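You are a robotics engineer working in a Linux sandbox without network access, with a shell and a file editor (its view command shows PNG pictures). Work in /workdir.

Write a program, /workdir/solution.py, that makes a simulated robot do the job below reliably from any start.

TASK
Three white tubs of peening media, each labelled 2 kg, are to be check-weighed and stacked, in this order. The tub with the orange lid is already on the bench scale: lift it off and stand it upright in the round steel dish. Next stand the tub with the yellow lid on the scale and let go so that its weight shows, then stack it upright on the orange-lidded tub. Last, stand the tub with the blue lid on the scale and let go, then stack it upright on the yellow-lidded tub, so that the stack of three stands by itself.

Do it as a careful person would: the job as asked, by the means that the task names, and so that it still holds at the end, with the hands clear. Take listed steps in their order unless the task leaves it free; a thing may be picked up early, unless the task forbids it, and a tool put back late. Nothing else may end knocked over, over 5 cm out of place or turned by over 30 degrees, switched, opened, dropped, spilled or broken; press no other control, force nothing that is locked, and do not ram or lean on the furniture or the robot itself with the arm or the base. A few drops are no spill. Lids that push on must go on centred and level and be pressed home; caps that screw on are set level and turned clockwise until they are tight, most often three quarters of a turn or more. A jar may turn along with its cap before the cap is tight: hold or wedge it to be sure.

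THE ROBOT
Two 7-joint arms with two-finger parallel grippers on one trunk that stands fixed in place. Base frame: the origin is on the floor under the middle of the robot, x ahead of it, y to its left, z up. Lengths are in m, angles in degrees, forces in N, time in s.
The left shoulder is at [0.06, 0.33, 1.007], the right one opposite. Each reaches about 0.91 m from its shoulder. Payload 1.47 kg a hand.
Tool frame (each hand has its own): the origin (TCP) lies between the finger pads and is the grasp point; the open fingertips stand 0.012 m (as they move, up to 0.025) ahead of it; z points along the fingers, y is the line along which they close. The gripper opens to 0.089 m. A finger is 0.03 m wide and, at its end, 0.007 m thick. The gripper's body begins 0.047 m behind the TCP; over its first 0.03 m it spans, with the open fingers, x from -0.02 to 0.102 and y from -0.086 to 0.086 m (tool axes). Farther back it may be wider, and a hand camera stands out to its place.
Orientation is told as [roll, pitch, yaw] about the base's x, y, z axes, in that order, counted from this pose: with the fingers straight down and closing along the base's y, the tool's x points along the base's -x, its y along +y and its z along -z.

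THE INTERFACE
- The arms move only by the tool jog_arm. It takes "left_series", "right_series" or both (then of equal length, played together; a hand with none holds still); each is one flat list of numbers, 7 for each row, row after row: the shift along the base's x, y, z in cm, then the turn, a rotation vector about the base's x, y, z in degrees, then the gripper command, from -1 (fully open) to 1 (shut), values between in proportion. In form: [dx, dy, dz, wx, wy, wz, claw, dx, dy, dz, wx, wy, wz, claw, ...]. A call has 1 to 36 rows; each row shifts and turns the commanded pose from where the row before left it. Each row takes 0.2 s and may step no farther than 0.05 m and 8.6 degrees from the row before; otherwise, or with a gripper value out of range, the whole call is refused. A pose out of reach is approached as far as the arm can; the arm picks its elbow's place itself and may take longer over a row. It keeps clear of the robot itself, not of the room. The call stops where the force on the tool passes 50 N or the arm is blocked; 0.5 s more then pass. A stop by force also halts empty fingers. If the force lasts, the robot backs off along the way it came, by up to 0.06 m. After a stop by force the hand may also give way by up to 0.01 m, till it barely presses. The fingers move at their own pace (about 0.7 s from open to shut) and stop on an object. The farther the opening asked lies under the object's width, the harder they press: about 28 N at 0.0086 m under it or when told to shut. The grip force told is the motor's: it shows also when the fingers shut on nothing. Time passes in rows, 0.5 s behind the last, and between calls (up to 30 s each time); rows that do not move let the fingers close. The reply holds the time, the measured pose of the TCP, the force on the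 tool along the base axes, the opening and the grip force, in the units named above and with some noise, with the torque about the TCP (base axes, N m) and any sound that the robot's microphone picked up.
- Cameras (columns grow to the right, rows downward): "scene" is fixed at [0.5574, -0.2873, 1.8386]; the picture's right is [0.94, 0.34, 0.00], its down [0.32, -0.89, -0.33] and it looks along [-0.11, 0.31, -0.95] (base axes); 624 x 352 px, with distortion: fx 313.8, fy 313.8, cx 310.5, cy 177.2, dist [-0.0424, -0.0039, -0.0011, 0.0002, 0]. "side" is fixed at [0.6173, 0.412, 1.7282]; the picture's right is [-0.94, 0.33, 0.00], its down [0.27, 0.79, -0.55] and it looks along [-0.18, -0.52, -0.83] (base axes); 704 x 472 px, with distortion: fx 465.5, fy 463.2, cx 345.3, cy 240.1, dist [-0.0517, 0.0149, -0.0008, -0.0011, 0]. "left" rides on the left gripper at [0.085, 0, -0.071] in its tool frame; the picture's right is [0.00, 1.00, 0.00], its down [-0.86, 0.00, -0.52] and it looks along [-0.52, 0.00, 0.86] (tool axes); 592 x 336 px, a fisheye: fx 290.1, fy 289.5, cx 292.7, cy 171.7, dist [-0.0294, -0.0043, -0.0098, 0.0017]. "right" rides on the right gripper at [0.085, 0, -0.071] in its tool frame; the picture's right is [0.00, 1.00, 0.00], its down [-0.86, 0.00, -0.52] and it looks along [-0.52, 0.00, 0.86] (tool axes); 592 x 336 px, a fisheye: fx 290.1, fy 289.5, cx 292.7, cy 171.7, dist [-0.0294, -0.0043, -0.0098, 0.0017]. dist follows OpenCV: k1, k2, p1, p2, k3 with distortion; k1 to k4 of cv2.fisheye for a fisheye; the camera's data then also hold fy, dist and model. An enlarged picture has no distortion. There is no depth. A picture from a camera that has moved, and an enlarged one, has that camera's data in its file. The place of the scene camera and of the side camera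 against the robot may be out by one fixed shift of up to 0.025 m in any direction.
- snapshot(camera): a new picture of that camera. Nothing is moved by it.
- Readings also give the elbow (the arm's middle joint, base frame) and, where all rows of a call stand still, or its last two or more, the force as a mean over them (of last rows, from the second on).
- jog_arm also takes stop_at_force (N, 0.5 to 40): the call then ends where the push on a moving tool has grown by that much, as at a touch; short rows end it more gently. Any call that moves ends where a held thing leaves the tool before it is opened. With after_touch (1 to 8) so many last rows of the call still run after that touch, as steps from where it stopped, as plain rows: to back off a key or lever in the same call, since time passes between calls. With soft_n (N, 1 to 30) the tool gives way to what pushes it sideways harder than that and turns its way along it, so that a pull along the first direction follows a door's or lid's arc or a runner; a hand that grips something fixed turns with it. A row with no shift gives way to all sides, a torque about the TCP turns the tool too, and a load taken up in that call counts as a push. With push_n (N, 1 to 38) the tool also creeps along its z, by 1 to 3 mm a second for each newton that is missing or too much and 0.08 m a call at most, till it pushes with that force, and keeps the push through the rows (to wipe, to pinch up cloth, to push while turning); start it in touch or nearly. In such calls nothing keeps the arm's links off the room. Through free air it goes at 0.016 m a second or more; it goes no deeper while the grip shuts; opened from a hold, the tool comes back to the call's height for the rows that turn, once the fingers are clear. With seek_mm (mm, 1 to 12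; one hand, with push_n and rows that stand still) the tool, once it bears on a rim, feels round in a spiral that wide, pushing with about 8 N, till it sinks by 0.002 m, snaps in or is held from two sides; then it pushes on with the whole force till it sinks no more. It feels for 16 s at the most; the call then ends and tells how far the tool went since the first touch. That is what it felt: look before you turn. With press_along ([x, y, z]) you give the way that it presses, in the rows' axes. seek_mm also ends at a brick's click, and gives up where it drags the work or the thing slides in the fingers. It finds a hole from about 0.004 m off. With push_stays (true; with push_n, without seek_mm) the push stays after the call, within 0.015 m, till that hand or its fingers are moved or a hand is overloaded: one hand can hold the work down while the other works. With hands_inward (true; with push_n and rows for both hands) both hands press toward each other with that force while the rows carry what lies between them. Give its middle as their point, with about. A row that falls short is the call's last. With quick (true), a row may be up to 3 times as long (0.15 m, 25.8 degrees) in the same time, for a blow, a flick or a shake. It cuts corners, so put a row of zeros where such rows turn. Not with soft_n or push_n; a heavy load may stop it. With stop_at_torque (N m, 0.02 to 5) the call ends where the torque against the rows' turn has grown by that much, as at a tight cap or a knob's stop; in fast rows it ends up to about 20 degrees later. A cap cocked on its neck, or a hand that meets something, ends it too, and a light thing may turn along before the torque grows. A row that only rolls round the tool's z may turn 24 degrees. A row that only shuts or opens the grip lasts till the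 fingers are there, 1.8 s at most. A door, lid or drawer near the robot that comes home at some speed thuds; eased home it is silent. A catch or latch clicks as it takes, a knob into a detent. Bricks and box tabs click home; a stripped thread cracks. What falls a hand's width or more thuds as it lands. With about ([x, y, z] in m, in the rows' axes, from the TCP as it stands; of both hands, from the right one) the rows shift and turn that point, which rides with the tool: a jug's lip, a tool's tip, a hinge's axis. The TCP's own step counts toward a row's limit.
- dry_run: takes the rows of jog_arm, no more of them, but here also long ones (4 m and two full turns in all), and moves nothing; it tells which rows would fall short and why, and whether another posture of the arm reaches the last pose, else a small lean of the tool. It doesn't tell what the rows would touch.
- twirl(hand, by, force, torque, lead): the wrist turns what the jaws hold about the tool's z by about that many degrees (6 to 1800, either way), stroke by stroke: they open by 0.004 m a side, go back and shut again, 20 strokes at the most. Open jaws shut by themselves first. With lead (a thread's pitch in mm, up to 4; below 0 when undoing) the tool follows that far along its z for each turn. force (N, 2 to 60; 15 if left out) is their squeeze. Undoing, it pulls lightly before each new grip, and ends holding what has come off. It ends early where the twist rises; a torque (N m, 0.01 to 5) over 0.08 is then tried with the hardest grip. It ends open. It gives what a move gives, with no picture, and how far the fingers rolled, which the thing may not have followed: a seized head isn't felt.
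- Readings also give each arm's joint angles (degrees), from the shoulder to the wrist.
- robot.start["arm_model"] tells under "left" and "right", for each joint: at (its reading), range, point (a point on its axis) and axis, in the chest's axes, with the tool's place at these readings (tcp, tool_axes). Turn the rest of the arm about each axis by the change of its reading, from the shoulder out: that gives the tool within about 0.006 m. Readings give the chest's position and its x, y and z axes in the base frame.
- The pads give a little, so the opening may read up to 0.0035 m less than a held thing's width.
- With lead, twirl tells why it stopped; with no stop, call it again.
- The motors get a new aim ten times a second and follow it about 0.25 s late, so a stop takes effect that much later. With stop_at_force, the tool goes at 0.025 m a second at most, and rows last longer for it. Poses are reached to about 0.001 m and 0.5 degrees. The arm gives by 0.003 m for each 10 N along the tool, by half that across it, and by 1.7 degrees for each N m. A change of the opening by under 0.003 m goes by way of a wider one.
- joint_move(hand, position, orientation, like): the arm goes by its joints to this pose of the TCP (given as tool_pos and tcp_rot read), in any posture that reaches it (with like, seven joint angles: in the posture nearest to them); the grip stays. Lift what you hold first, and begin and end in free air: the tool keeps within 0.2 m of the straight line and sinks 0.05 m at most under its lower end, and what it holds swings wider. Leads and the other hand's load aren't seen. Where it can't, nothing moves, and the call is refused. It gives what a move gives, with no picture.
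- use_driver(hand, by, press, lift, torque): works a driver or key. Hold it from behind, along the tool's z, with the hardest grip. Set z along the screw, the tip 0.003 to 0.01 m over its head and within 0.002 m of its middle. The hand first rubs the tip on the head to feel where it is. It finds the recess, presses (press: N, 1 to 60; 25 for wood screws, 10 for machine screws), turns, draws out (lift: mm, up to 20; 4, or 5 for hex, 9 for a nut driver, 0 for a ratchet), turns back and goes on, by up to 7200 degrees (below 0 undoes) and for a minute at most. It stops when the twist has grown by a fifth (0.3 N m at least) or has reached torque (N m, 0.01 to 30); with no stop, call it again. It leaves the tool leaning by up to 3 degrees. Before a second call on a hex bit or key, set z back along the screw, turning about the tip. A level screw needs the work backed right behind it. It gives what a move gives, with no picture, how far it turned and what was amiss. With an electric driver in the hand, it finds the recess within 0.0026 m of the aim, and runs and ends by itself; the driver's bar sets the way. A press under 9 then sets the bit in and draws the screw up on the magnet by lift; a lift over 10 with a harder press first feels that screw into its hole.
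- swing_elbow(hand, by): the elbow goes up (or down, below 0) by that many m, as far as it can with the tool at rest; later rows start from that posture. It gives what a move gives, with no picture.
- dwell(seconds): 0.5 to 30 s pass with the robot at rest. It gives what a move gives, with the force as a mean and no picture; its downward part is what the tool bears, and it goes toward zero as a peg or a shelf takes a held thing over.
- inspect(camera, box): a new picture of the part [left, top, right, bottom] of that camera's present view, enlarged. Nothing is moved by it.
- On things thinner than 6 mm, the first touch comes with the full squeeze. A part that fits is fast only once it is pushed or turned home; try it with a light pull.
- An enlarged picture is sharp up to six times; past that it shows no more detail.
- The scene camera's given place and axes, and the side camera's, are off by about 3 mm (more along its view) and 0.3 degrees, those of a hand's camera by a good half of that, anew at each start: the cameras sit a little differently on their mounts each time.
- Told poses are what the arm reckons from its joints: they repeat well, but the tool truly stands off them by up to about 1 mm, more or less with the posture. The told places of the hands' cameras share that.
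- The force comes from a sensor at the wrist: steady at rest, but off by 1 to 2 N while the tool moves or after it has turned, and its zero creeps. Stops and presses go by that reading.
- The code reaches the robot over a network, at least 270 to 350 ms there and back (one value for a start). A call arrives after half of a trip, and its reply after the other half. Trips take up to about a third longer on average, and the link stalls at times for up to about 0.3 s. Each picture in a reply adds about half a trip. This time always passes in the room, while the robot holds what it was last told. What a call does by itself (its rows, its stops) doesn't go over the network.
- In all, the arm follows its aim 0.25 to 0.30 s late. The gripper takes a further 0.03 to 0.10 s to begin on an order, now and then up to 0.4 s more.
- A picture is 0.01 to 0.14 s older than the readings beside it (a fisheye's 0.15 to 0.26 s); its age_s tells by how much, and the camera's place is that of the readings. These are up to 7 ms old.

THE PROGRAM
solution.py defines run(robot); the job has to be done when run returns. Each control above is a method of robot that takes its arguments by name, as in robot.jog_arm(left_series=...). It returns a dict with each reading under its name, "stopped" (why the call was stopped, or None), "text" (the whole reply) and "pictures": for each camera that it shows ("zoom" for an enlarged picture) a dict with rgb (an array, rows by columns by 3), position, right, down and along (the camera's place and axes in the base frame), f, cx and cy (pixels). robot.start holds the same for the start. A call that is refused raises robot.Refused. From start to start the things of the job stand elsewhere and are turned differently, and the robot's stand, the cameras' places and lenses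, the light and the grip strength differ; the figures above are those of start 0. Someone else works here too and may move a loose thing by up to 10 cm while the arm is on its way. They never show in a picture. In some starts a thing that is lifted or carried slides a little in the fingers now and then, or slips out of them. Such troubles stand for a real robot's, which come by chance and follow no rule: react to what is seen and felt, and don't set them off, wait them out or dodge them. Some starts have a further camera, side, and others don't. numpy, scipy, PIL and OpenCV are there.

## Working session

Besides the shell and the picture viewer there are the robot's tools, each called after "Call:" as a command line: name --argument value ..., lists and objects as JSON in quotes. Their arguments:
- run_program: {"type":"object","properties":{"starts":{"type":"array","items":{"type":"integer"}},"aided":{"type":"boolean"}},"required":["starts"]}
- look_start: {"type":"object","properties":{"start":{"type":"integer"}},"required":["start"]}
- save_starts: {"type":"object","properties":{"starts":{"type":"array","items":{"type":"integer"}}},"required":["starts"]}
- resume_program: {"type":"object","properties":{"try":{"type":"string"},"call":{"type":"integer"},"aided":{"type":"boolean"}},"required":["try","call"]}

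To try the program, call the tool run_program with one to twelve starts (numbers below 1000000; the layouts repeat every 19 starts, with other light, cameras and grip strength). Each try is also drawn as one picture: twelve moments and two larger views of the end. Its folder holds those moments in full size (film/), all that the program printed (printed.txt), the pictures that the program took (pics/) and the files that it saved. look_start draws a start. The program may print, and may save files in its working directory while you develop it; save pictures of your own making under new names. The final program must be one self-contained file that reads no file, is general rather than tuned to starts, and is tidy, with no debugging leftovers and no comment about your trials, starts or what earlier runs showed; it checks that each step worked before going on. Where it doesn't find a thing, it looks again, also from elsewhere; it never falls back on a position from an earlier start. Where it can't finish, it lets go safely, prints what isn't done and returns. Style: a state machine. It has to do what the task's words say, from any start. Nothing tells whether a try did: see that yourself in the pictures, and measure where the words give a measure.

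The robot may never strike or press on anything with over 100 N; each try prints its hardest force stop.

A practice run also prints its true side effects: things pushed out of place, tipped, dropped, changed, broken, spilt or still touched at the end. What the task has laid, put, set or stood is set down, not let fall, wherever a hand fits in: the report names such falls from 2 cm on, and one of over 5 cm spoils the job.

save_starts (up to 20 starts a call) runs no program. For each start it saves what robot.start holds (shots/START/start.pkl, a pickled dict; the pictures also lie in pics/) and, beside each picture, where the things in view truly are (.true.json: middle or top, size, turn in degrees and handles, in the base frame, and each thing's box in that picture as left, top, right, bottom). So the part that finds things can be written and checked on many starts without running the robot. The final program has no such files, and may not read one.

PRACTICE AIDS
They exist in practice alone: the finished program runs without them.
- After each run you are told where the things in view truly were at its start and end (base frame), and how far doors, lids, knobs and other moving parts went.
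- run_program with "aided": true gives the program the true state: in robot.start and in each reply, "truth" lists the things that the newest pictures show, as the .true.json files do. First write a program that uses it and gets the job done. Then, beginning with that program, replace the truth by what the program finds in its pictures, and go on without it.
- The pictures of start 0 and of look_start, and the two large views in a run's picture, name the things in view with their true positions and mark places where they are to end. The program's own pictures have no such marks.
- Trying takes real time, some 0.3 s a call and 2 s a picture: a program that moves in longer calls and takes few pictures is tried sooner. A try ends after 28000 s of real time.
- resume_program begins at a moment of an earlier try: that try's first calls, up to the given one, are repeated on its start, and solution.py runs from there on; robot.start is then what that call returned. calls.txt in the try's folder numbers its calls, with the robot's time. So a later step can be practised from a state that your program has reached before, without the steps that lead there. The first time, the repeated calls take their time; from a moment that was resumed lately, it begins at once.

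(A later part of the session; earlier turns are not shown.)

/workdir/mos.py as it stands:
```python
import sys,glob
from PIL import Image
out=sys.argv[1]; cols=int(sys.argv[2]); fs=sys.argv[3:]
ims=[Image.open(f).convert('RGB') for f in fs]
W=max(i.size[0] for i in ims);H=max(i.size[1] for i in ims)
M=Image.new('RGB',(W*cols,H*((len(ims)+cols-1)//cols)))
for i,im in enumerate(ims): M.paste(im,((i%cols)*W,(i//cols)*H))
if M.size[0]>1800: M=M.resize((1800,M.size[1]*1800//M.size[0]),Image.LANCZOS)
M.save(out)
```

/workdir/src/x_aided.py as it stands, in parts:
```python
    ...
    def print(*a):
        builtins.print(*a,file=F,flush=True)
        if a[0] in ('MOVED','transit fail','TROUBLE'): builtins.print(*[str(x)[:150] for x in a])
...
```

```bash
cd /workdir; f(){ sed -e 's/\[\]$//' -e 's/stopped in row/row/' -e 's/the force on the tool changed.*err/F err/' | cut -c1-170; }; sed -n 17,24p runs/013_start1/log.txt | f; for s in 0 1 3 5 6 7 8; do echo == $s; grep -E "^[a-z]|^  (lift|over)" runs/013_start$s/log.txt | sed -E 's/t=[0-9.]+ //; s/\[\]$//; s/ +/ /g; s/trim.*//' | paste - - - | python3 -c "
import sys,re
for l in sys.stdin:
    p=l.split('\t'); o=[p[0][:40]]
    for q in p[1:]:
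        n=[float(x) for x in re.findall(r'-?\d+\.?\d*',q)]
        if len(n)>11: o.append('Fz %.0f/%.0f gap %.1f/%.1f off %d,%d,%d tilt %d ez %.0f'%(-n[2],-n[5],n[6]*1e3,n[7]*1e3,n[8],n[9],n[10],n[11],n[14]))
    print(' | '.join(o))
"; done
```

```text
    bal t=55.3 [[-2.8, 8.4, -11.6], [2.6, -8.7, -9.0]] [0.0747 0.0753] off [ 2. -2. -4.] 1  err [ 2.  -0.3 -1.1] trim 2.76 
    bal t=56.9 [[-2.6, 8.6, -11.4], [2.6, -8.7, -9.0]] [0.0747 0.0753] off [ 2. -2. -4.] 1  err [ 2.  -0.3 -1.1] trim 2.55 
  touch t=59.9 [[-0.8, 1.8, -10.7], [0.6, -1.9, -9.0]] [0.0747 0.0744] off [-1. -0. -5.] 1 row 6 (left hand): F err [0. 0. 0.] trim 2.55 
  press t=62.0 [[-1.4, 7.2, -15.1], [1.0, -7.6, -4.9]] [0.0747 0.0744] off [ 1.  1. -4.] 1  err [1.2 0.1 0.3] trim 2.55 
  open t=64.1 [[-0.2, 0.6, -1.7], [0.0, -0.7, -0.5]] [0.0888 0.0888] off [ -6.  12. -27.] 0  err [0.1 0.4 4.7] trim 0 
  clear t=67.4 [[-0.3, -0.4, 0.0], [-0.1, 0.2, 0.1]] [0.0888 0.0888] off [ -6.  12. -72.] 0  err [ 0. -0.  0.] trim 0 
yellow scale [ 90. -90.] [55. 35.] 0.0126
  down t=87.9 [[0.0, 0.0, 0.0], [0.0, 0.0, 0.0]] [0.0888 0.0888] off [0. 0. 0.] 0  err [ 0.1 -0.2 -0.2] trim 0 
== 0
orange dish [ 80. -100.] [45. 45.] 0.022 | Fz 8/13 gap 76.8/76.4 off 0,-1,-2 tilt 0 ez -2 | Fz 13/8 gap 76.8/76.4 off 1,0,0 tilt 0 ez -0
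yellow scale [ 80. -105.] [55. 35.] 0.01 | Fz 12/9 gap 76.4/77.1 off 1,0,-3 tilt 0 ez -3 | Fz 8/11 gap 76.4/76.8 off 1,0,-1 tilt 1 ez -1
yellow orange [105. -80.] [45. 45.] 0.02 | Fz 9/12 gap 76.8/77.5 off 0,-1,-1 tilt 0 ez -1 | Fz 12/10 gap 76.8/77.1 off 0,-1,1 tilt 1 ez 0
blue scale [125. -75.] [50. 40.] 0.0156 | Fz 8/12 gap 77.5/76.8 off 0,0,-1 tilt 0 ez -1 | Fz 11/10 gap 77.1/76.4 off 0,1,-1 tilt 0 ez -2
blue yellow [135. -65.] [55. 50.] 0.0115 | Fz 9/12 gap 77.1/76.4 off -1,-1,-4 tilt 0 ez -3 | Fz 13/9 gap 76.8/76.4 off 0,0,-1 tilt 1 ez -1
== 1
orange dish [120. -65.] [45. 45.] 0.0252 | Fz 6/14 gap 74.7/76.5 off 2,-4,1 tilt 3 ez 0 | Fz 12/8 gap 74.7/75.3 off 2,-2,-4 tilt 1 ez -1
yellow scale [ 90. -90.] [55. 35.] 0.012 | Fz 12/9 gap 77.7/76.8 off 0,1,0 tilt 0 ez -1 | Fz 10/11 gap 77.1/74.4 off 0,-1,0 tilt 3 ez -2
yellow orange [100. -80.] [45. 45.] 0.02 | Fz 8/13 gap 78.0/76.5 off -1,-1,-1 tilt 1 ez -1 | Fz 12/9 gap 78.0/76.5 off 0,-1,0 tilt 1 ez 0
== 3
orange dish [120. -60.] [45. 45.] 0.0252 | Fz 9/12 gap 76.9/76.4 off 0,0,-3 tilt 0 ez -4 | Fz 11/10 gap 76.9/76.4 off 1,-1,-1 tilt 1 ez -2
yellow scale [105. -80.] [55. 35.] 0.014 | Fz 14/7 gap 76.4/76.9 off -1,1,-2 tilt 1 ez -2 | Fz 8/13 gap 76.4/76.9 off 1,-1,0 tilt 2 ez -1
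yellow orange [110. -70.] [45. 45.] 0.02 | Fz 8/12 gap 77.6/76.4 off -1,1,-1 tilt 1 ez 0 | Fz 14/6 gap 77.1/76.0 off -1,0,-1 tilt 0 ez 0
blue scale [140. -45.] [45. 45.] 0.026 | Fz 5/16 gap 76.9/77.1 off 2,-1,0 tilt 2 ez -3 | Fz 13/7 gap 76.4/76.9 off -3,2,4 tilt 2 ez 2
blue yellow [140. -45.] [50. 50.] 0.0274 | Fz 8/12 gap 77.6/76.9 off -1,0,0 tilt 1 ez -0 | Fz 11/9 gap 77.1/76.9 off 0,-1,-3 tilt 0 ez -2
== 5
orange dish [ 65. -115.] [45. 45.] 0.025 | Fz 10/10 gap 77.0/77.0 off 1,0,0 tilt 0 ez -1 | Fz 11/9 gap 77.0/77.0 off 1,1,0 tilt 1 ez -1
yellow scale [ 85. -100.] [55. 35.] 0.01 | Fz 14/6 gap 77.0/77.3 off 1,1,-2 tilt 1 ez -2 | Fz 9/11 gap 77.0/77.0 off 1,0,-2 tilt 1 ez -2
yellow orange [105. -75.] [45. 45.] 0.02 | Fz 10/11 gap 77.0/76.2 off -1,1,-4 tilt 0 ez -3 | Fz 11/10 gap 77.0/76.2 off 0,0,-1 tilt 1 ez -1
blue scale [135. -60.] [45. 45.] 0.0237 | Fz 7/13 gap 76.2/77.3 off 0,-2,-1 tilt 0 ez -0 | Fz 12/9 gap 76.2/77.3 off 0,0,0 tilt 1 ez 0
blue yellow [140. -60.] [50. 50.] 0.0257 | Fz 6/14 gap 76.2/76.2 off 0,-2,-4 tilt 0 ez -4 | Fz 11/10 gap 76.2/76.2 off 1,1,1 tilt 1 ez -0
== 6
orange dish [120. -65.] [45. 45.] 0.0252 | Fz 7/14 gap 76.8/76.8 off 0,-2,0 tilt 2 ez -1 | Fz 12/8 gap 76.8/76.4 off 0,0,-1 tilt 0 ez -1
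yellow scale [100. -85.] [55. 35.] 0.014 | Fz 12/9 gap 77.2/77.2 off 0,0,0 tilt 0 ez -0 | Fz 9/12 gap 77.2/76.8 off 1,-1,2 tilt 2 ez -0
yellow orange [105. -80.] [45. 45.] 0.02 | Fz 7/13 gap 77.2/77.2 off 1,-1,-1 tilt 1 ez -2 | Fz 13/7 gap 76.8/77.2 off 0,0,1 tilt 1 ez 1
blue scale [130. -65.] [45. 45.] 0.0237 | Fz 5/16 gap 76.4/76.8 off 2,-3,1 tilt 3 ez -3 | Fz 12/8 gap 76.0/76.4 off -2,2,3 tilt 2 ez 0
blue yellow [140. -55.] [45. 45.] 0.0237 | Fz 8/13 gap 77.2/77.6 off 1,0,-3 tilt 0 ez -2 | Fz 12/8 gap 76.8/77.6 off 1,1,1 tilt 2 ez 0
== 7
orange dish [ 60. -120.] [45. 45.] 0.025 | Fz 8/12 gap 77.2/76.8 off -1,0,-2 tilt 0 ez -2 | Fz 11/9 gap 77.2/76.4 off 0,0,-1 tilt 0 ez -0
yellow scale [115. -70.] [55. 35.] 0.014 | Fz 12/9 gap 76.0/77.2 off -1,-1,0 tilt 0 ez 0 | Fz 8/13 gap 75.6/77.2 off 2,-3,6 tilt 1 ez 5
yellow orange [105. -75.] [45. 45.] 0.02 | Fz 9/12 gap 77.5/77.2 off -1,0,-6 tilt 0 ez -5 | Fz 11/10 gap 77.5/76.8 off 0,1,-1 tilt 0 ez 0
blue scale [135. -50.] [45. 45.] 0.028 | Fz 4/16 gap 76.8/76.8 off 3,-4,0 tilt 4 ez -3 | Fz 13/7 gap 76.4/76.4 off -2,2,1 tilt 1 ez 1
blue yellow [140. -45.] [45. 45.] 0.0271 | Fz 8/13 gap 77.2/75.6 off 1,0,0 tilt 1 ez -1 | Fz 14/7 gap 76.8/75.6 off 1,1,-1 tilt 0 ez -1
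== 8
orange dish [120. -60.] [45. 45.] 0.0252 | Fz 8/12 gap 77.1/76.8 off 1,0,0 tilt 1 ez -0 | Fz 10/11 gap 77.1/76.8 off 1,-1,0 tilt 1 ez 0
yellow scale [105. -80.] [55. 35.] 0.014 | Fz 16/5 gap 76.8/76.8 off -1,1,-1 tilt 1 ez -2 | Fz 8/12 gap 76.8/76.8 off 0,0,0 tilt 1 ez -1
yellow orange [105. -75.] [45. 45.] 0.02 | Fz 10/10 gap 77.1/76.4 off 0,0,-1 tilt 0 ez -1 | Fz 12/8 gap 77.1/76.4 off 0,-1,0 tilt 0 ez -0
```

```bash
cd /workdir && ls && cat src/a_head.py src/c_plan.py
```

```text
e1.py
e2.py
e3.py
e4.py
e5.py
e6.py
e7.py
e8.py
lib.py
mk.sh
mos.py
pics
runs
shots
solution.py
src
start0
t1.py
t2.py
t3.py
t4.py
"""Check-weigh three 2 kg tubs and stack them in the steel dish.

A tub is heavier than one hand's payload and its body is wider than the gripper opens, so both
hands pinch its lid side by side and share the weight.  The program is a state machine (see Job).
Lengths are in m, angles in degrees and forces in N; places are in the base frame.
"""
from dataclasses import dataclass, replace
from itertools import product

import cv2
import numpy as np
from scipy.optimize import least_squares
from scipy.spatial.transform import Rotation

HANDS = ("left", "right")
UP = np.array([0.0, 0.0, 1.0])
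FINGERS_DOWN = np.diag([-1.0, 1.0, -1.0])
OPEN, SHUT = -1.0, 1.0

TUB_HEIGHT = 0.120
TUB_RADIUS = 0.048
TUB_WEIGHT = 20.3
LID_RADIUS = 0.041
LID_BAND = 0.022
DISH_RADIUS = 0.074
DISH_HEIGHT = 0.042
DISH_FLOOR = 0.014
SCALE_HEIGHT = 0.018
PAYLOAD = 14.4


def unit(azimuth):
    a = np.radians(azimuth)
    return np.array([np.cos(a), np.sin(a), 0.0])


def apart(a, b):
    """Horizontal distance between two places."""
    return float(np.hypot(a[0] - b[0], a[1] - b[1]))


def at_height(place, z):
    return np.array([place[0], place[1], z])


# ---------------------------------------------------------------------------------------------
# Planning: how the two hands stand about a lid, and which ways are free and in reach
# ---------------------------------------------------------------------------------------------

PAD_CORNER = np.array([0.015, 0.0, 0.016])  # the pads' leading corner, in the tool frame
PAD_BACK = 0.011                            # it bears this far short of the lid's diameter
PAD_DEPTH = 0.007                           # and this far under the lid's top
HOVER_RISE, HOVER_SPREAD = 0.04, 0.02       # where the hands wait over a lid


def box_points(x, y, z):
    axes = [np.linspace(lo, hi, int(np.ceil((hi - lo) / 0.018)) + 1) for lo, hi in (x, y, z)]
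    return np.array([p for p in product(*axes) if any(v in (a[0], a[-1]) for v, a in zip(p, axes))])


def hand_outline():
    """Points on the outside of an open hand and its wrist, in the tool frame."""
    parts = [box_points((-0.056, -0.03), (-0.016, 0.016), (-0.116, -0.077))]
    for side in (-1, 1):
        parts.append(box_points((-0.015, 0.015), sorted((side * 0.044, side * 0.055)), (-0.035, 0.012)))
        parts.append(box_points((-0.012, 0.012), sorted((side * 0.05, side * 0.068)), (-0.045, -0.022)))
        parts.append(box_points((-0.007, 0.007), sorted((side * 0.07, side * 0.087)), (-0.075, -0.045)))
    for back in np.linspace(0.047, 0.15, 7):
        half = np.interp(back, (0.047, 0.15), (0.023, 0.038))
        parts.append([(x, y, -back) for x in (-half, half) for y in np.linspace(-0.045, 0.045, 7)])
        parts.append([(x, y, -back) for x in (-0.018, 0, 0.018) for y in (-0.053, 0.053)])
    for back in np.arange(0.165, 0.30, 0.02):
        parts.append([0.043 * unit(a) - back * UP for a in range(0, 360, 30)])
    return np.vstack(parts)


def hand_pose(azimuth, tilt, spread):
    """The TCP, counted from the middle of a lid's top, and the tool's axes."""
    out, tilt = unit(azimuth), np.radians(tilt)
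    z = -out * np.sin(tilt) - UP * np.cos(tilt)
    x = UP * np.sin(tilt) - out * np.cos(tilt)
    axes = np.column_stack([x, np.cross(z, x), z])
    return (PAD_BACK + spread) * out - PAD_DEPTH * UP - axes @ PAD_CORNER, axes


@dataclass(frozen=True)
class Stance:
    """Both hands about one point, the middle of a lid's top.

    Each hand lies toward its azimuth from that point, tilted from the vertical, with its camera
    on top and its fingers closing level.  spread draws the hands apart from where they grip.
    """
    centre: np.ndarray
    azimuth: np.ndarray
    tilt: np.ndarray
    spread: float = 0.0

    def pose(self, i):
        tcp, axes = hand_pose(self.azimuth[i], self.tilt[i], self.spread)
        return self.centre + tcp, axes

    def at(self, centre):
        return replace(self, centre=np.array(centre, float))

    def shifted(self, by):
        return self.at(self.centre + by)

    def hover(self):
        return replace(self, centre=self.centre + HOVER_RISE * UP, spread=HOVER_SPREAD)

    def toward(self, other, share):
        return Stance(*(a + (b - a) * share for a, b in zip(vars(self).values(), vars(other).values())))

    def distance(self, other):
        """About how far the hands travel from here to there."""
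        turn = max(np.abs(other.azimuth - self.azimuth).max(), np.abs(other.tilt - self.tilt).max())
        return np.linalg.norm(other.centre - self.centre) + abs(other.spread - self.spread) + 0.003 * turn


@dataclass(frozen=True)
class Column:
    """An upright round obstacle."""
    top: np.ndarray
    radius: float

    def distance(self, points):
        out = np.hypot(points[..., 0] - self.top[0], points[..., 1] - self.top[1]) - self.radius
        over = points[..., 2] - self.top[2]
        return np.where((out > 0) & (over > 0), np.hypot(out, over), np.maximum(out, over))


def tub_columns(lid):
    return [Column(lid, LID_RADIUS), Column(lid - 0.028 * UP, TUB_RADIUS)]


class Planner:
    """Rates stances by their room to spare: distance to the obstacles and reach left in the arms."""

    HEADINGS = np.arange(45, 151, 5)   # the left hand's azimuths; the right hand's are their negatives
    TILTS = np.arange(30, 56, 5)
    MOST_SKEW = 20                     # further from facing each other, the hands' fingers would meet
    LEAST_FAN = 90                     # with a smaller sum of tilts, their cameras would
    AMPLE = 0.03

    def __init__(self, start):
        self.outline = hand_outline()
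        self.arms = []
        for hand in HANDS:
            model = start["arm_model"][hand]
            point, tcp = np.array(model["point"]), np.array(model["tcp"])
            along = np.array(model["tool_axes"][2])
            behind = (tcp - point[5]) @ along
            self.arms.append(dict(
                shoulder=np.array(start["chest position"]) + point[1],
                length=np.linalg.norm(point[3] - point[1]) + np.linalg.norm(point[5] - point[3]) - 0.008,
                behind=behind, offset=np.linalg.norm(tcp - point[5] - behind * along)))
        self.grid = []
        for sign in (1, -1):
            poses = [hand_pose(sign * a, t, 0.0) for a, t in product(self.HEADINGS, self.TILTS)]
            outward = np.repeat([unit(sign * a) for a in self.HEADINGS], len(self.TILTS), axis=0)
            self.grid.append((np.array([p[0] for p in poses]), np.array([p[1] for p in poses]), outward))

    def hand_room(self, i, tcp, axes, obstacles):
        """The room of hand i at each of these poses."""
        arm, along = self.arms[i], axes[:, :, 2]
        knuckle = tcp - arm["behind"] * along
        inward = arm["shoulder"] - knuckle
        inward -= np.sum(inward * along, axis=1, keepdims=True) * along
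        wrist = knuckle + arm["offset"] * inward / np.linalg.norm(inward, axis=1, keepdims=True)
        room = arm["length"] - np.linalg.norm(wrist - arm["shoulder"], axis=1)
        points = tcp[:, None] + self.outline @ axes.transpose(0, 2, 1)
        for obstacle in obstacles:
            room = np.minimum.reduce([room, obstacle.distance(points).min(axis=1), obstacle.distance(wrist) - 0.05])
        return room

    def room(self, way, obstacles):
        """The least room on the way through these stances."""
        stances = [a.toward(b, share) for a, b in zip(way, way[1:])
                   for share in np.linspace(0, 1, 2 + int(a.distance(b) / 0.015))]
        return min(self.hand_room(i, *map(np.array, zip(*(s.pose(i) for s in stances))), obstacles).min()
                   for i in (0, 1))

    def strain(self, room):
        return (np.maximum(self.AMPLE - room, 0) / 0.01) ** 3

    def grips(self):
        """Each way to hold a lid: the skew between the hands in heading steps, their tilts' indices, a cost."""
        steps = self.MOST_SKEW // 5
        for skew, (l, left), (r, right) in product(range(-steps, steps + 1), *[list(enumerate(self.TILTS))] * 2):
            if left + right >= self.LEAST_FAN:
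                yield skew, l, r, 0.1 * skew ** 2 + 0.008 * (left - right) ** 2 + (max(left, right) > 50)

    def stance(self, centre, heading, grip, spread=0.0):
        left = self.HEADINGS[heading]
        return Stance(np.array(centre, float), np.array([left, left - 180.0 - 5 * grip[0]]),
                      self.TILTS[list(grip[1:3])].astype(float), spread)

    def strains(self, centre, spread, grips, obstacles):
        """The strain of each grip at each heading, at one place."""
        rooms = [self.hand_room(i, centre + tcp + spread * outward, axes, obstacles).reshape(len(self.HEADINGS), -1)
                 for i, (tcp, axes, outward) in enumerate(self.grid)]
        skew, left, right = np.array([grip[:3] for grip in grips]).T[:, :, None]
        heading = np.arange(len(self.HEADINGS))[None]
        facing = (180 - 2 * self.HEADINGS[0]) // 5 - heading + skew
        known = (facing >= 0) & (facing < len(self.HEADINGS))
        room = np.minimum(rooms[0][heading, left], rooms[1][np.where(known, facing, 0), right])
        return self.strain(np.where(known, room, -1.0))

    def view(self, centre, spread, obstacles):
        """The easiest stance about a point, for looking."""
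        grips = list(self.grips())
        cost = self.strains(centre, spread, grips, obstacles) + np.array([grip[3] for grip in grips])[:, None]
        grip, heading = np.unravel_index(np.argmin(cost + 1e-3 * (self.HEADINGS - 95) ** 2), cost.shape)
        return self.stance(centre, heading, grips[grip], spread)

    @staticmethod
    def routes(source, goal, obstacles, bench):
        """Lines for the lid to follow from source to goal: straight, or bowed toward the robot."""
        def height(a, b):
            line = np.linspace(a, b, 40)[:, :2]
            under = [o.top[2] for o in obstacles
                     if np.hypot(*(line - o.top[:2]).T).min() < o.radius + TUB_RADIUS + 0.01]
            return max([bench + SCALE_HEIGHT] + under) + TUB_HEIGHT + 0.018

        fronts = [(source[0], goal[0]), (source[0] - 0.04, goal[0]), (source[0] - 0.04, goal[0] - 0.04)]
        for o in obstacles:
            if (o.top[1] - source[1]) * (o.top[1] - goal[1]) < 0 and apart(o.top, goal) > 0.05:
                front = o.top[0] - o.radius - TUB_RADIUS - 0.012
                fronts.append((min(source[0], front), min(goal[0], front)))
        for first, second in fronts:
            corners = [source, np.array([first, *source[1:]]), np.array([second, *goal[1:]]), goal]
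            legs = [height(a, b) for a, b in zip(corners, corners[1:])]
            heights = [max(legs[0], source[2] + 0.012), max(legs[:2]), max(legs[1:]), max(legs[2], goal[2] + 0.015)]
            corners = [source] + [at_height(c, z) for c, z in zip(corners, heights)] + [goal]
            line = [source]
            for a, b in zip(corners, corners[1:]):
                line += list(np.linspace(a, b, 1 + int(np.ceil(np.linalg.norm(b - a) / 0.07)))[1:])
            yield line

    def carry(self, source, goal, obstacles, bench):
        """The best stances in which to take a lid from source to goal, and their least room."""
        grips = list(self.grips())
        turning = 0.03 * (np.arange(len(self.HEADINGS))[None] - np.arange(len(self.HEADINGS))[:, None]) ** 2
        turning += 0.1 * (turning > 0)
        hovers = [self.strains(end + HOVER_RISE * UP, HOVER_SPREAD, grips, obstacles) for end in (source, goal)]
        best = None
        for line in self.routes(source, goal, obstacles, bench):
            cost = hovers[0] + np.array([grip[3] for grip in grips])[:, None]
            came_from = []
            for k, centre in enumerate(line):
                straight = k in (0, 1, len(line) - 1)
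                options = cost[:, None, :] + (np.where(turning > 0, np.inf, 0) if straight else turning)
                came_from.append(options.argmin(axis=2))
                cost = options.min(axis=2) + self.strains(centre, 0.0, grips, obstacles)
            cost = cost + hovers[1]
            grip, heading = np.unravel_index(np.argmin(cost), cost.shape)
            effort = cost[grip, heading] + sum(np.linalg.norm(b - a) * (5 + 200 * (a[2] - bench - TUB_HEIGHT))
                                               for a, b in zip(line, line[1:]))
            way = []
            for centre, earlier in zip(line[::-1], came_from[::-1]):
                way.insert(0, self.stance(centre, heading, grips[grip]))
                heading = earlier[grip, heading]
            if best is None or effort < best[0]:
                best = effort, way
        way = best[1]
        return way, self.room([way[0].hover(), *way, way[-1].hover()], obstacles)

    def transit(self, here, there, obstacles):
        """A way for the empty hands from one stance to another, and its least room."""
        ways = []
        for rise, back in product((0.0, 0.04, 0.08, 0.14), (0.0, 0.05, 0.1, 0.16)):
            height = max(here.centre[2], there.centre[2]) + rise
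            first, second = (s.at(at_height(s.centre, height) - [back, 0, 0]) for s in (here, there))
            ways += [[here, first, second, there], [here, first, first.at(second.centre), second, there]]
        ways = [[here, there]] + ways
        rooms = [self.room(way, obstacles) for way in ways]
        costs = [self.strain(room) + 3 * sum(a.distance(b) for a, b in zip(way, way[1:]))
                 for way, room in zip(ways, rooms)]
        best = int(np.argmin(costs))
        return ways[best], rooms[best]
```

```bash
cd /workdir && cat src/d_hands.py src/x_aided.py; ls runs; ls runs/013_start3 runs/013_start3/pics | head -80
```

```text
# ---------------------------------------------------------------------------------------------
# Moving: both hands together, along a line of stances
# ---------------------------------------------------------------------------------------------

class Hands:
    """Turns stances into rows of jog_arm, and keeps the newest readings."""

    ROW_TIME = 0.2
    MOST_ROWS = 33

    def __init__(self, robot):
        self.robot = robot
        self.reading = robot.start
        self.claw = OPEN
        self.stance = None
        self.aim = self.poses()
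        self.trim = 0.0
        self.zero = np.zeros((2, 3))

    def poses(self):
        return [(np.array(self.reading[f"{hand}_tool_pos"]),
                 Rotation.from_euler("xyz", self.reading[f"{hand}_tcp_rot"], degrees=True).as_matrix() @ FINGERS_DOWN)
                for hand in HANDS]

    def forces(self):
        return np.array([self.reading.get(f"{hand}_mean force", self.reading[f"{hand}_contact_force"])
                         for hand in HANDS]) - self.zero

    def loads(self):
        """The weight that each hand bears."""
        return -self.forces()[:, 2]

    def gaps(self):
        return np.array([self.reading[f"{hand}_finger_gap"] for hand in HANDS])

    def tare(self):
        self.zero = self.forces() + self.zero

    def send(self, targets, **options):
        """One call through these pairs of poses.  Returns whether the hands got to the last."""
        series = {}
        for i, hand in enumerate(HANDS):
            line = [self.aim[i]] + [target[i] for target in targets]
            series[f"{hand}_series"] = [
                float(value) for (p, r), (q, s) in zip(line, line[1:])
                for value in (*(100 * (q - p)), *Rotation.from_matrix(s @ r.T).as_rotvec(degrees=True), self.claw)]
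        self.reading = self.robot.jog_arm(**series, **options)
        miss = max(np.linalg.norm(pose[0] - target[0]) for pose, target in zip(self.poses(), targets[-1]))
        arrived = not self.reading["stopped"] and miss < 0.006
        self.aim = targets[-1] if arrived else self.poses()
        return arrived

    def targets(self, stance):
        return [(stance.pose(i)[0] + sign * self.trim * UP, stance.pose(i)[1]) for i, sign in enumerate((1, -1))]

    def measured_stance(self, like):
        """The stance of this shape that lies nearest to where the hands are."""
        return like.shifted(np.mean([pose[0] - like.pose(i)[0] for i, pose in enumerate(self.poses())], axis=0))

    def swing_to(self, stance):
        """Bring the hands into a stance from any poses in free air."""
        goals = self.targets(stance)
        turns = [Rotation.from_matrix(goal[1] @ aim[1].T).as_rotvec() for goal, aim in zip(goals, self.aim)]
        count = 1 + int(max(max(np.linalg.norm(goal[0] - aim[0]) / 0.025, np.degrees(np.linalg.norm(turn)) / 6)
                            for goal, aim, turn in zip(goals, self.aim, turns)))
        targets = [[(aim[0] + share * (goal[0] - aim[0]), Rotation.from_rotvec(share * turn).as_matrix() @ aim[1])
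                    for goal, aim, turn in zip(goals, self.aim, turns)] for share in np.linspace(0, 1, count + 1)[1:]]
        self.stance = stance
        return all(self.send(targets[k:k + self.MOST_ROWS]) for k in range(0, count, self.MOST_ROWS))

    def follow(self, way, speed, **options):
        """Go through these stances, starting and ending gently.  Returns whether the hands arrived."""
        way = [self.stance, *way]
        marks = np.cumsum([0.0] + [a.distance(b) + 1e-9 for a, b in zip(way, way[1:])])
        calls = int(np.ceil(marks[-1] / (speed * self.ROW_TIME * (self.MOST_ROWS - 4))))
        for start, end in zip(np.arange(calls) * marks[-1] / calls, np.arange(1, calls + 1) * marks[-1] / calls):
            count = 2 + int(np.ceil((end - start) / (speed * self.ROW_TIME)))
            pace = np.minimum(np.minimum(np.arange(1, count + 1), np.arange(count, 0, -1)), 3)
            stances = []
            for mark in start + (end - start) * np.cumsum(pace) / pace.sum():
                k = min(np.searchsorted(marks, mark, side="right") - 1, len(way) - 2)
                stances.append(way[k].toward(way[k + 1], (mark - marks[k]) / (marks[k + 1] - marks[k])))
            if self.send([self.targets(s) for s in stances + stances[-1:] * 3], **options):
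                self.stance = stances[-1]
                continue
            here = self.poses()
            nearest = min([self.stance] + stances,
                          key=lambda s: sum(np.linalg.norm(s.pose(i)[0] - here[i][0]) for i in (0, 1)))
            self.stance = self.measured_stance(nearest)
            return False
        return True

    def hold(self, claw=None, rows=3):
        """Stand still, with a new order for the fingers if one is given."""
        self.claw = self.claw if claw is None else claw
        return self.send([self.targets(self.stance)] * rows)

NAMES={'orange':'coarse steel shot tub','yellow':'fine steel shot tub','blue':'ceramic bead tub','dish':'steel parts dish','scale':'bench scale'}
def run(robot):
    try: run2(robot)
    except SystemExit: pass
def run2(robot):
    import json,builtins
    F=open('log.txt','w')
    def print(*a):
        builtins.print(*a,file=F,flush=True)
        if a[0] in ('MOVED','transit fail','TROUBLE'): builtins.print(*[str(x)[:150] for x in a])
    H=Hands(robot); P=Planner(robot.start); W={}; T={}; log=[]
    def upd(r):
        for t in r.get('truth',[]):
            for k,n in NAMES.items():
                if t['name']==n:
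                    p=np.array([*t['centre'][:2],t['foot_top_z'][1]])
                    if k in W and k!=held and np.linalg.norm(W[k]-p)>0.004: print('MOVED',k,W[k],p,H.reading['clock'])
                    W[k]=p; T[k]=t
    def look(tag,cams=('left','right')):
        for c in cams:
            r=robot.snapshot(camera=c); upd(r); log.append(dict(tag=tag,cam=c,clock=r.get('clock'),W={k:list(v) for k,v in W.items()},centre=list(H.stance.centre))); json.dump(log,open('log.json','w'))
    def s(tag):
        upd(H.reading)
        print(f"  {tag} t={H.reading['clock']}",H.forces().round(1).tolist(),H.gaps(),'off',((W[held]-H.stance.centre)*1000).round() if held else '',T[held]['tilt'] if held else '',(H.reading['stopped'] or '')[:70],'err',((H.measured_stance(H.stance).centre-H.stance.centre)*1000).round(1),'trim',round(H.trim*1000,2),[l for l in H.reading['text'].split('\n') if not l.startswith(('left','right','clock','chest','stopped'))])
        if tag in('lift','mid','over') and (H.reading['stopped'] or np.abs(W[held]-H.stance.centre).max()>0.007): print('TROUBLE',held,tag,H.reading['clock'],H.reading['stopped'],(W[held]-H.stance.centre).round(3)); raise SystemExit
    def bal():
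        for k in range(4):
            l=H.loads(); d=l[0]-l[1]
            if abs(d)<2.5: break
            H.trim-=d*0.00008; H.hold(rows=4); s('  bal')
    def obst(skip=None):
        return [c for k in ('orange','yellow','blue') if k!=skip for c in tub_columns(W[k])]+[Column(W['dish'],0.075)]
    def goto(st):
        w,r=P.transit(H.stance,st,obst())
        if not H.follow(w[1:],0.15): print('transit fail',r,H.reading['text'])
    held=None; upd(robot.start)
    H.swing_to(Stance(np.array([0.47,0,1.22]),np.array([100.,-100]),np.array([45.,45]),0.08))
    look('survey',('left','right','scene'))
    for tub,dest in (('orange','dish'),('yellow','scale'),('yellow','orange'),('blue','scale'),('blue','yellow')):
        def goal():
            g=W[dest]+TUB_HEIGHT*UP
            if dest=='dish': g[2]+=DISH_FLOOR-DISH_HEIGHT
            if dest=='scale' and tub=='blue': g[1]-=0.015
            return g
        way,room=P.carry(W[tub],goal(),obst(tub),0.85)
        goto(way[-1].hover()); look('dest '+dest)
        for k in range(4):
            way,room=P.carry(W[tub],goal(),obst(tub),0.85)
            if k and np.linalg.norm(H.stance.centre-way[0].hover().centre)<0.002: break
            goto(way[0].hover()); look('src '+tub)
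        print(tub,dest,way[0].azimuth,way[0].tilt,round(room,4))
        H.follow([way[0].shifted(0.015*UP),way[0]],0.04,stop_at_force=6); H.tare(); held=tub; s('down'); look('grip '+tub)
        H.hold(SHUT,6); s('shut')
        H.follow([way[0].shifted(0.012*UP)],0.02); s('lift'); bal()
        n=len(way)//2
        H.follow(way[1:n],0.08); s('mid'); bal(); look('mid '+dest,('left','right','scene'))
        H.follow(way[n:-1],0.08); s('over'); bal(); look('over '+dest)
        H.follow([way[-1].shifted(-0.012*UP)],0.02,stop_at_force=4); s('touch')
        H.follow([H.stance.shifted(-0.002*UP)],0.02); s('press')
        H.hold(OPEN,5); H.trim=0; s('open')
        H.follow([H.stance.shifted(0.015*UP),H.stance.hover()],0.05); look('after '+tub); s('clear'); held=None
    goto(Stance(np.array([0.42,0,1.25]),np.array([100.,-100]),np.array([45.,45]),0.08)); look('end',('left','right','scene'))
    json.dump(log,open('log.json','w'))
002_start0
003_start0
004_start2
005_start2
006_start2
007_start2
008_start2
009_start2
010_start12
010_start7
011_start7
012_start4
013_start0
013_start1
013_start2
013_start3
013_start5
013_start6
013_start7
013_start8
runs/013_start3:
calls.txt
film
film.png
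log.json
log.txt
pics
printed.txt
solution.py

runs/013_start3/pics:
000_left.json
000_left.png
000_right.json
000_right.png
000_scene.json
000_scene.png
000_side.json
000_side.png
002_left.json
002_left.png
003_right.json
003_right.png
005_scene.json
005_scene.png
008_left.json
008_left.png
009_right.json
009_right.png
012_left.json
012_left.png
013_right.json
013_right.png
016_left.json
016_left.png
017_right.json
017_right.png
026_left.json
026_left.png
027_right.json
027_right.png
028_scene.json
028_scene.png
030_left.json
030_left.png
031_right.json
031_right.png
039_left.json
039_left.png
040_right.json
040_right.png
043_left.json
043_left.png
044_right.json
044_right.png
047_left.json
047_left.png
048_right.json
048_right.png
051_left.json
051_left.png
052_right.json
052_right.png
067_left.json
067_left.png
068_right.json
068_right.png
069_scene.json
069_scene.png
077_left.json
077_left.png
078_right.json
078_right.png
084_left.json
084_left.png
085_right.json
085_right.png
088_left.json
088_left.png
089_right.json
```

```bash
cd /workdir && python3 - <<'E'
import json,glob,os
d='runs/013_start3'
log=json.load(open(d+'/log.json'))
fs=sorted(f for f in glob.glob(d+'/pics/*.png') if not os.path.basename(f).startswith('000'))
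for f,l in zip(fs,log): print(os.path.basename(f),l['tag'],l['cam'],[round(x,3) for x in l['centre']])
print(open(fs[0][:-4]+'.json').read())
E
python3 mos.py /tmp/m1.png 3 runs/013_start3/pics/{000_scene,002_left,003_right,008_left,009_right,012_left,013_right,016_left,017_right,030_left,031_right,039_left}.png
```

```text
002_left.png survey left [0.47, 0.0, 1.22]
003_right.png survey right [0.47, 0.0, 1.22]
005_scene.png survey scene [0.47, 0.0, 1.22]
008_left.png dest dish left [0.55, 0.11, 1.024]
009_right.png dest dish right [0.55, 0.11, 1.024]
012_left.png src orange left [0.53, -0.07, 1.028]
013_right.png src orange right [0.53, -0.07, 1.028]
016_left.png grip orange left [0.53, -0.07, 0.988]
017_right.png grip orange right [0.53, -0.07, 0.988]
026_left.png mid dish left [0.53, -0.07, 1.03]
027_right.png mid dish right [0.53, -0.07, 1.03]
028_scene.png mid dish scene [0.53, -0.07, 1.03]
030_left.png over dish left [0.55, 0.11, 1.03]
031_right.png over dish right [0.55, 0.11, 1.03]
039_left.png after orange left [0.551, 0.109, 1.022]
040_right.png after orange right [0.551, 0.109, 1.022]
043_left.png dest scale left [0.53, -0.07, 1.028]
044_right.png dest scale right [0.53, -0.07, 1.028]
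047_left.png src yellow left [0.55, 0.25, 1.01]
048_right.png src yellow right [0.55, 0.25, 1.01]
051_left.png grip yellow left [0.55, 0.25, 0.97]
052_right.png grip yellow right [0.55, 0.25, 0.97]
067_left.png mid scale left [0.415, 0.122, 1.006]
068_right.png mid scale right [0.415, 0.122, 1.006]
069_scene.png mid scale scene [0.415, 0.122, 1.006]
077_left.png over scale left [0.53, -0.07, 1.006]
078_right.png over scale right [0.53, -0.07, 1.006]
084_left.png after yellow left [0.53, -0.068, 1.028]
085_right.png after yellow right [0.53, -0.068, 1.028]
088_left.png dest orange left [0.551, 0.109, 1.144]
089_right.png dest orange right [0.551, 0.109, 1.144]
091_left.png src yellow left [0.529, -0.068, 1.028]
092_right.png src yellow right [0.529, -0.068, 1.028]
095_left.png grip yellow left [0.529, -0.068, 0.988]
096_right.png grip yellow right [0.529, -0.068, 0.988]
102_left.png mid orange left [0.53, -0.068, 1.128]
103_right.png mid orange right [0.53, -0.068, 1.128]
104_scene.png mid orange scene [0.53, -0.068, 1.128]
110_left.png over orange left [0.551, 0.109, 1.122]
111_right.png over orange right [0.551, 0.109, 1.122]
117_left.png after yellow left [0.551, 0.109, 1.143]
118_right.png after yellow right [0.551, 0.109, 1.143]
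120_left.png dest scale left [0.53, -0.085, 1.028]
121_right.png dest scale right [0.53, -0.085, 1.028]
124_left.png src blue left [0.54, -0.23, 1.01]
125_right.png src blue right [0.54, -0.23, 1.01]
127_left.png grip blue left [0.54, -0.23, 0.97]
128_right.png grip blue right [0.54, -0.23, 0.97]
140_left.png mid scale left [0.537, -0.182, 1.006]
141_right.png mid scale right [0.537, -0.182, 1.006]
142_scene.png mid scale scene [0.537, -0.182, 1.006]
148_left.png over scale left [0.53, -0.085, 1.006]
149_right.png over scale right [0.53, -0.085, 1.006]
155_left.png after blue left [0.53, -0.085, 1.026]
156_right.png after blue right [0.53, -0.085, 1.026]
159_left.png dest yellow left [0.55, 0.109, 1.264]
160_right.png dest yellow right [0.55, 0.109, 1.264]
162_left.png src blue left [0.531, -0.087, 1.028]
163_right.png src blue right [0.531, -0.087, 1.028]
166_left.png grip blue left [0.531, -0.087, 0.988]
167_right.png grip blue right [0.531, -0.087, 0.988]
174_left.png mid yellow left [0.531, -0.087, 1.183]
175_right.png mid yellow right [0.531, -0.087, 1.183]
176_scene.png mid yellow scene [0.531, -0.087, 1.183]
178_left.png over yellow left [0.55, 0.109, 1.242]
179_right.png over yellow right [0.55, 0.109, 1.242]
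185_left.png after blue left [0.551, 0.108, 1.264]
186_right.png after blue right [0.551, 0.108, 1.264]
188_left.png end left [0.42, 0.0, 1.25]
189_right.png end right [0.42, 0.0, 1.25]
190_scene.png end scene [0.42, 0.0, 1.25]
{"position": [0.4525, 0.1014, 1.3238], "right": [-0.9841, -0.1777, -0.0008], "down": [-0.1722, 0.955, -0.2415], "along": [0.0437, -0.2376, -0.9704], "f": 290.1, "cx": 292.7, "cy": 171.7, "fy": 289.5, "dist": [-0.0294, -0.0043, -0.0098, 0.0017], "model": "fisheye", "age_s": 0.204}
```

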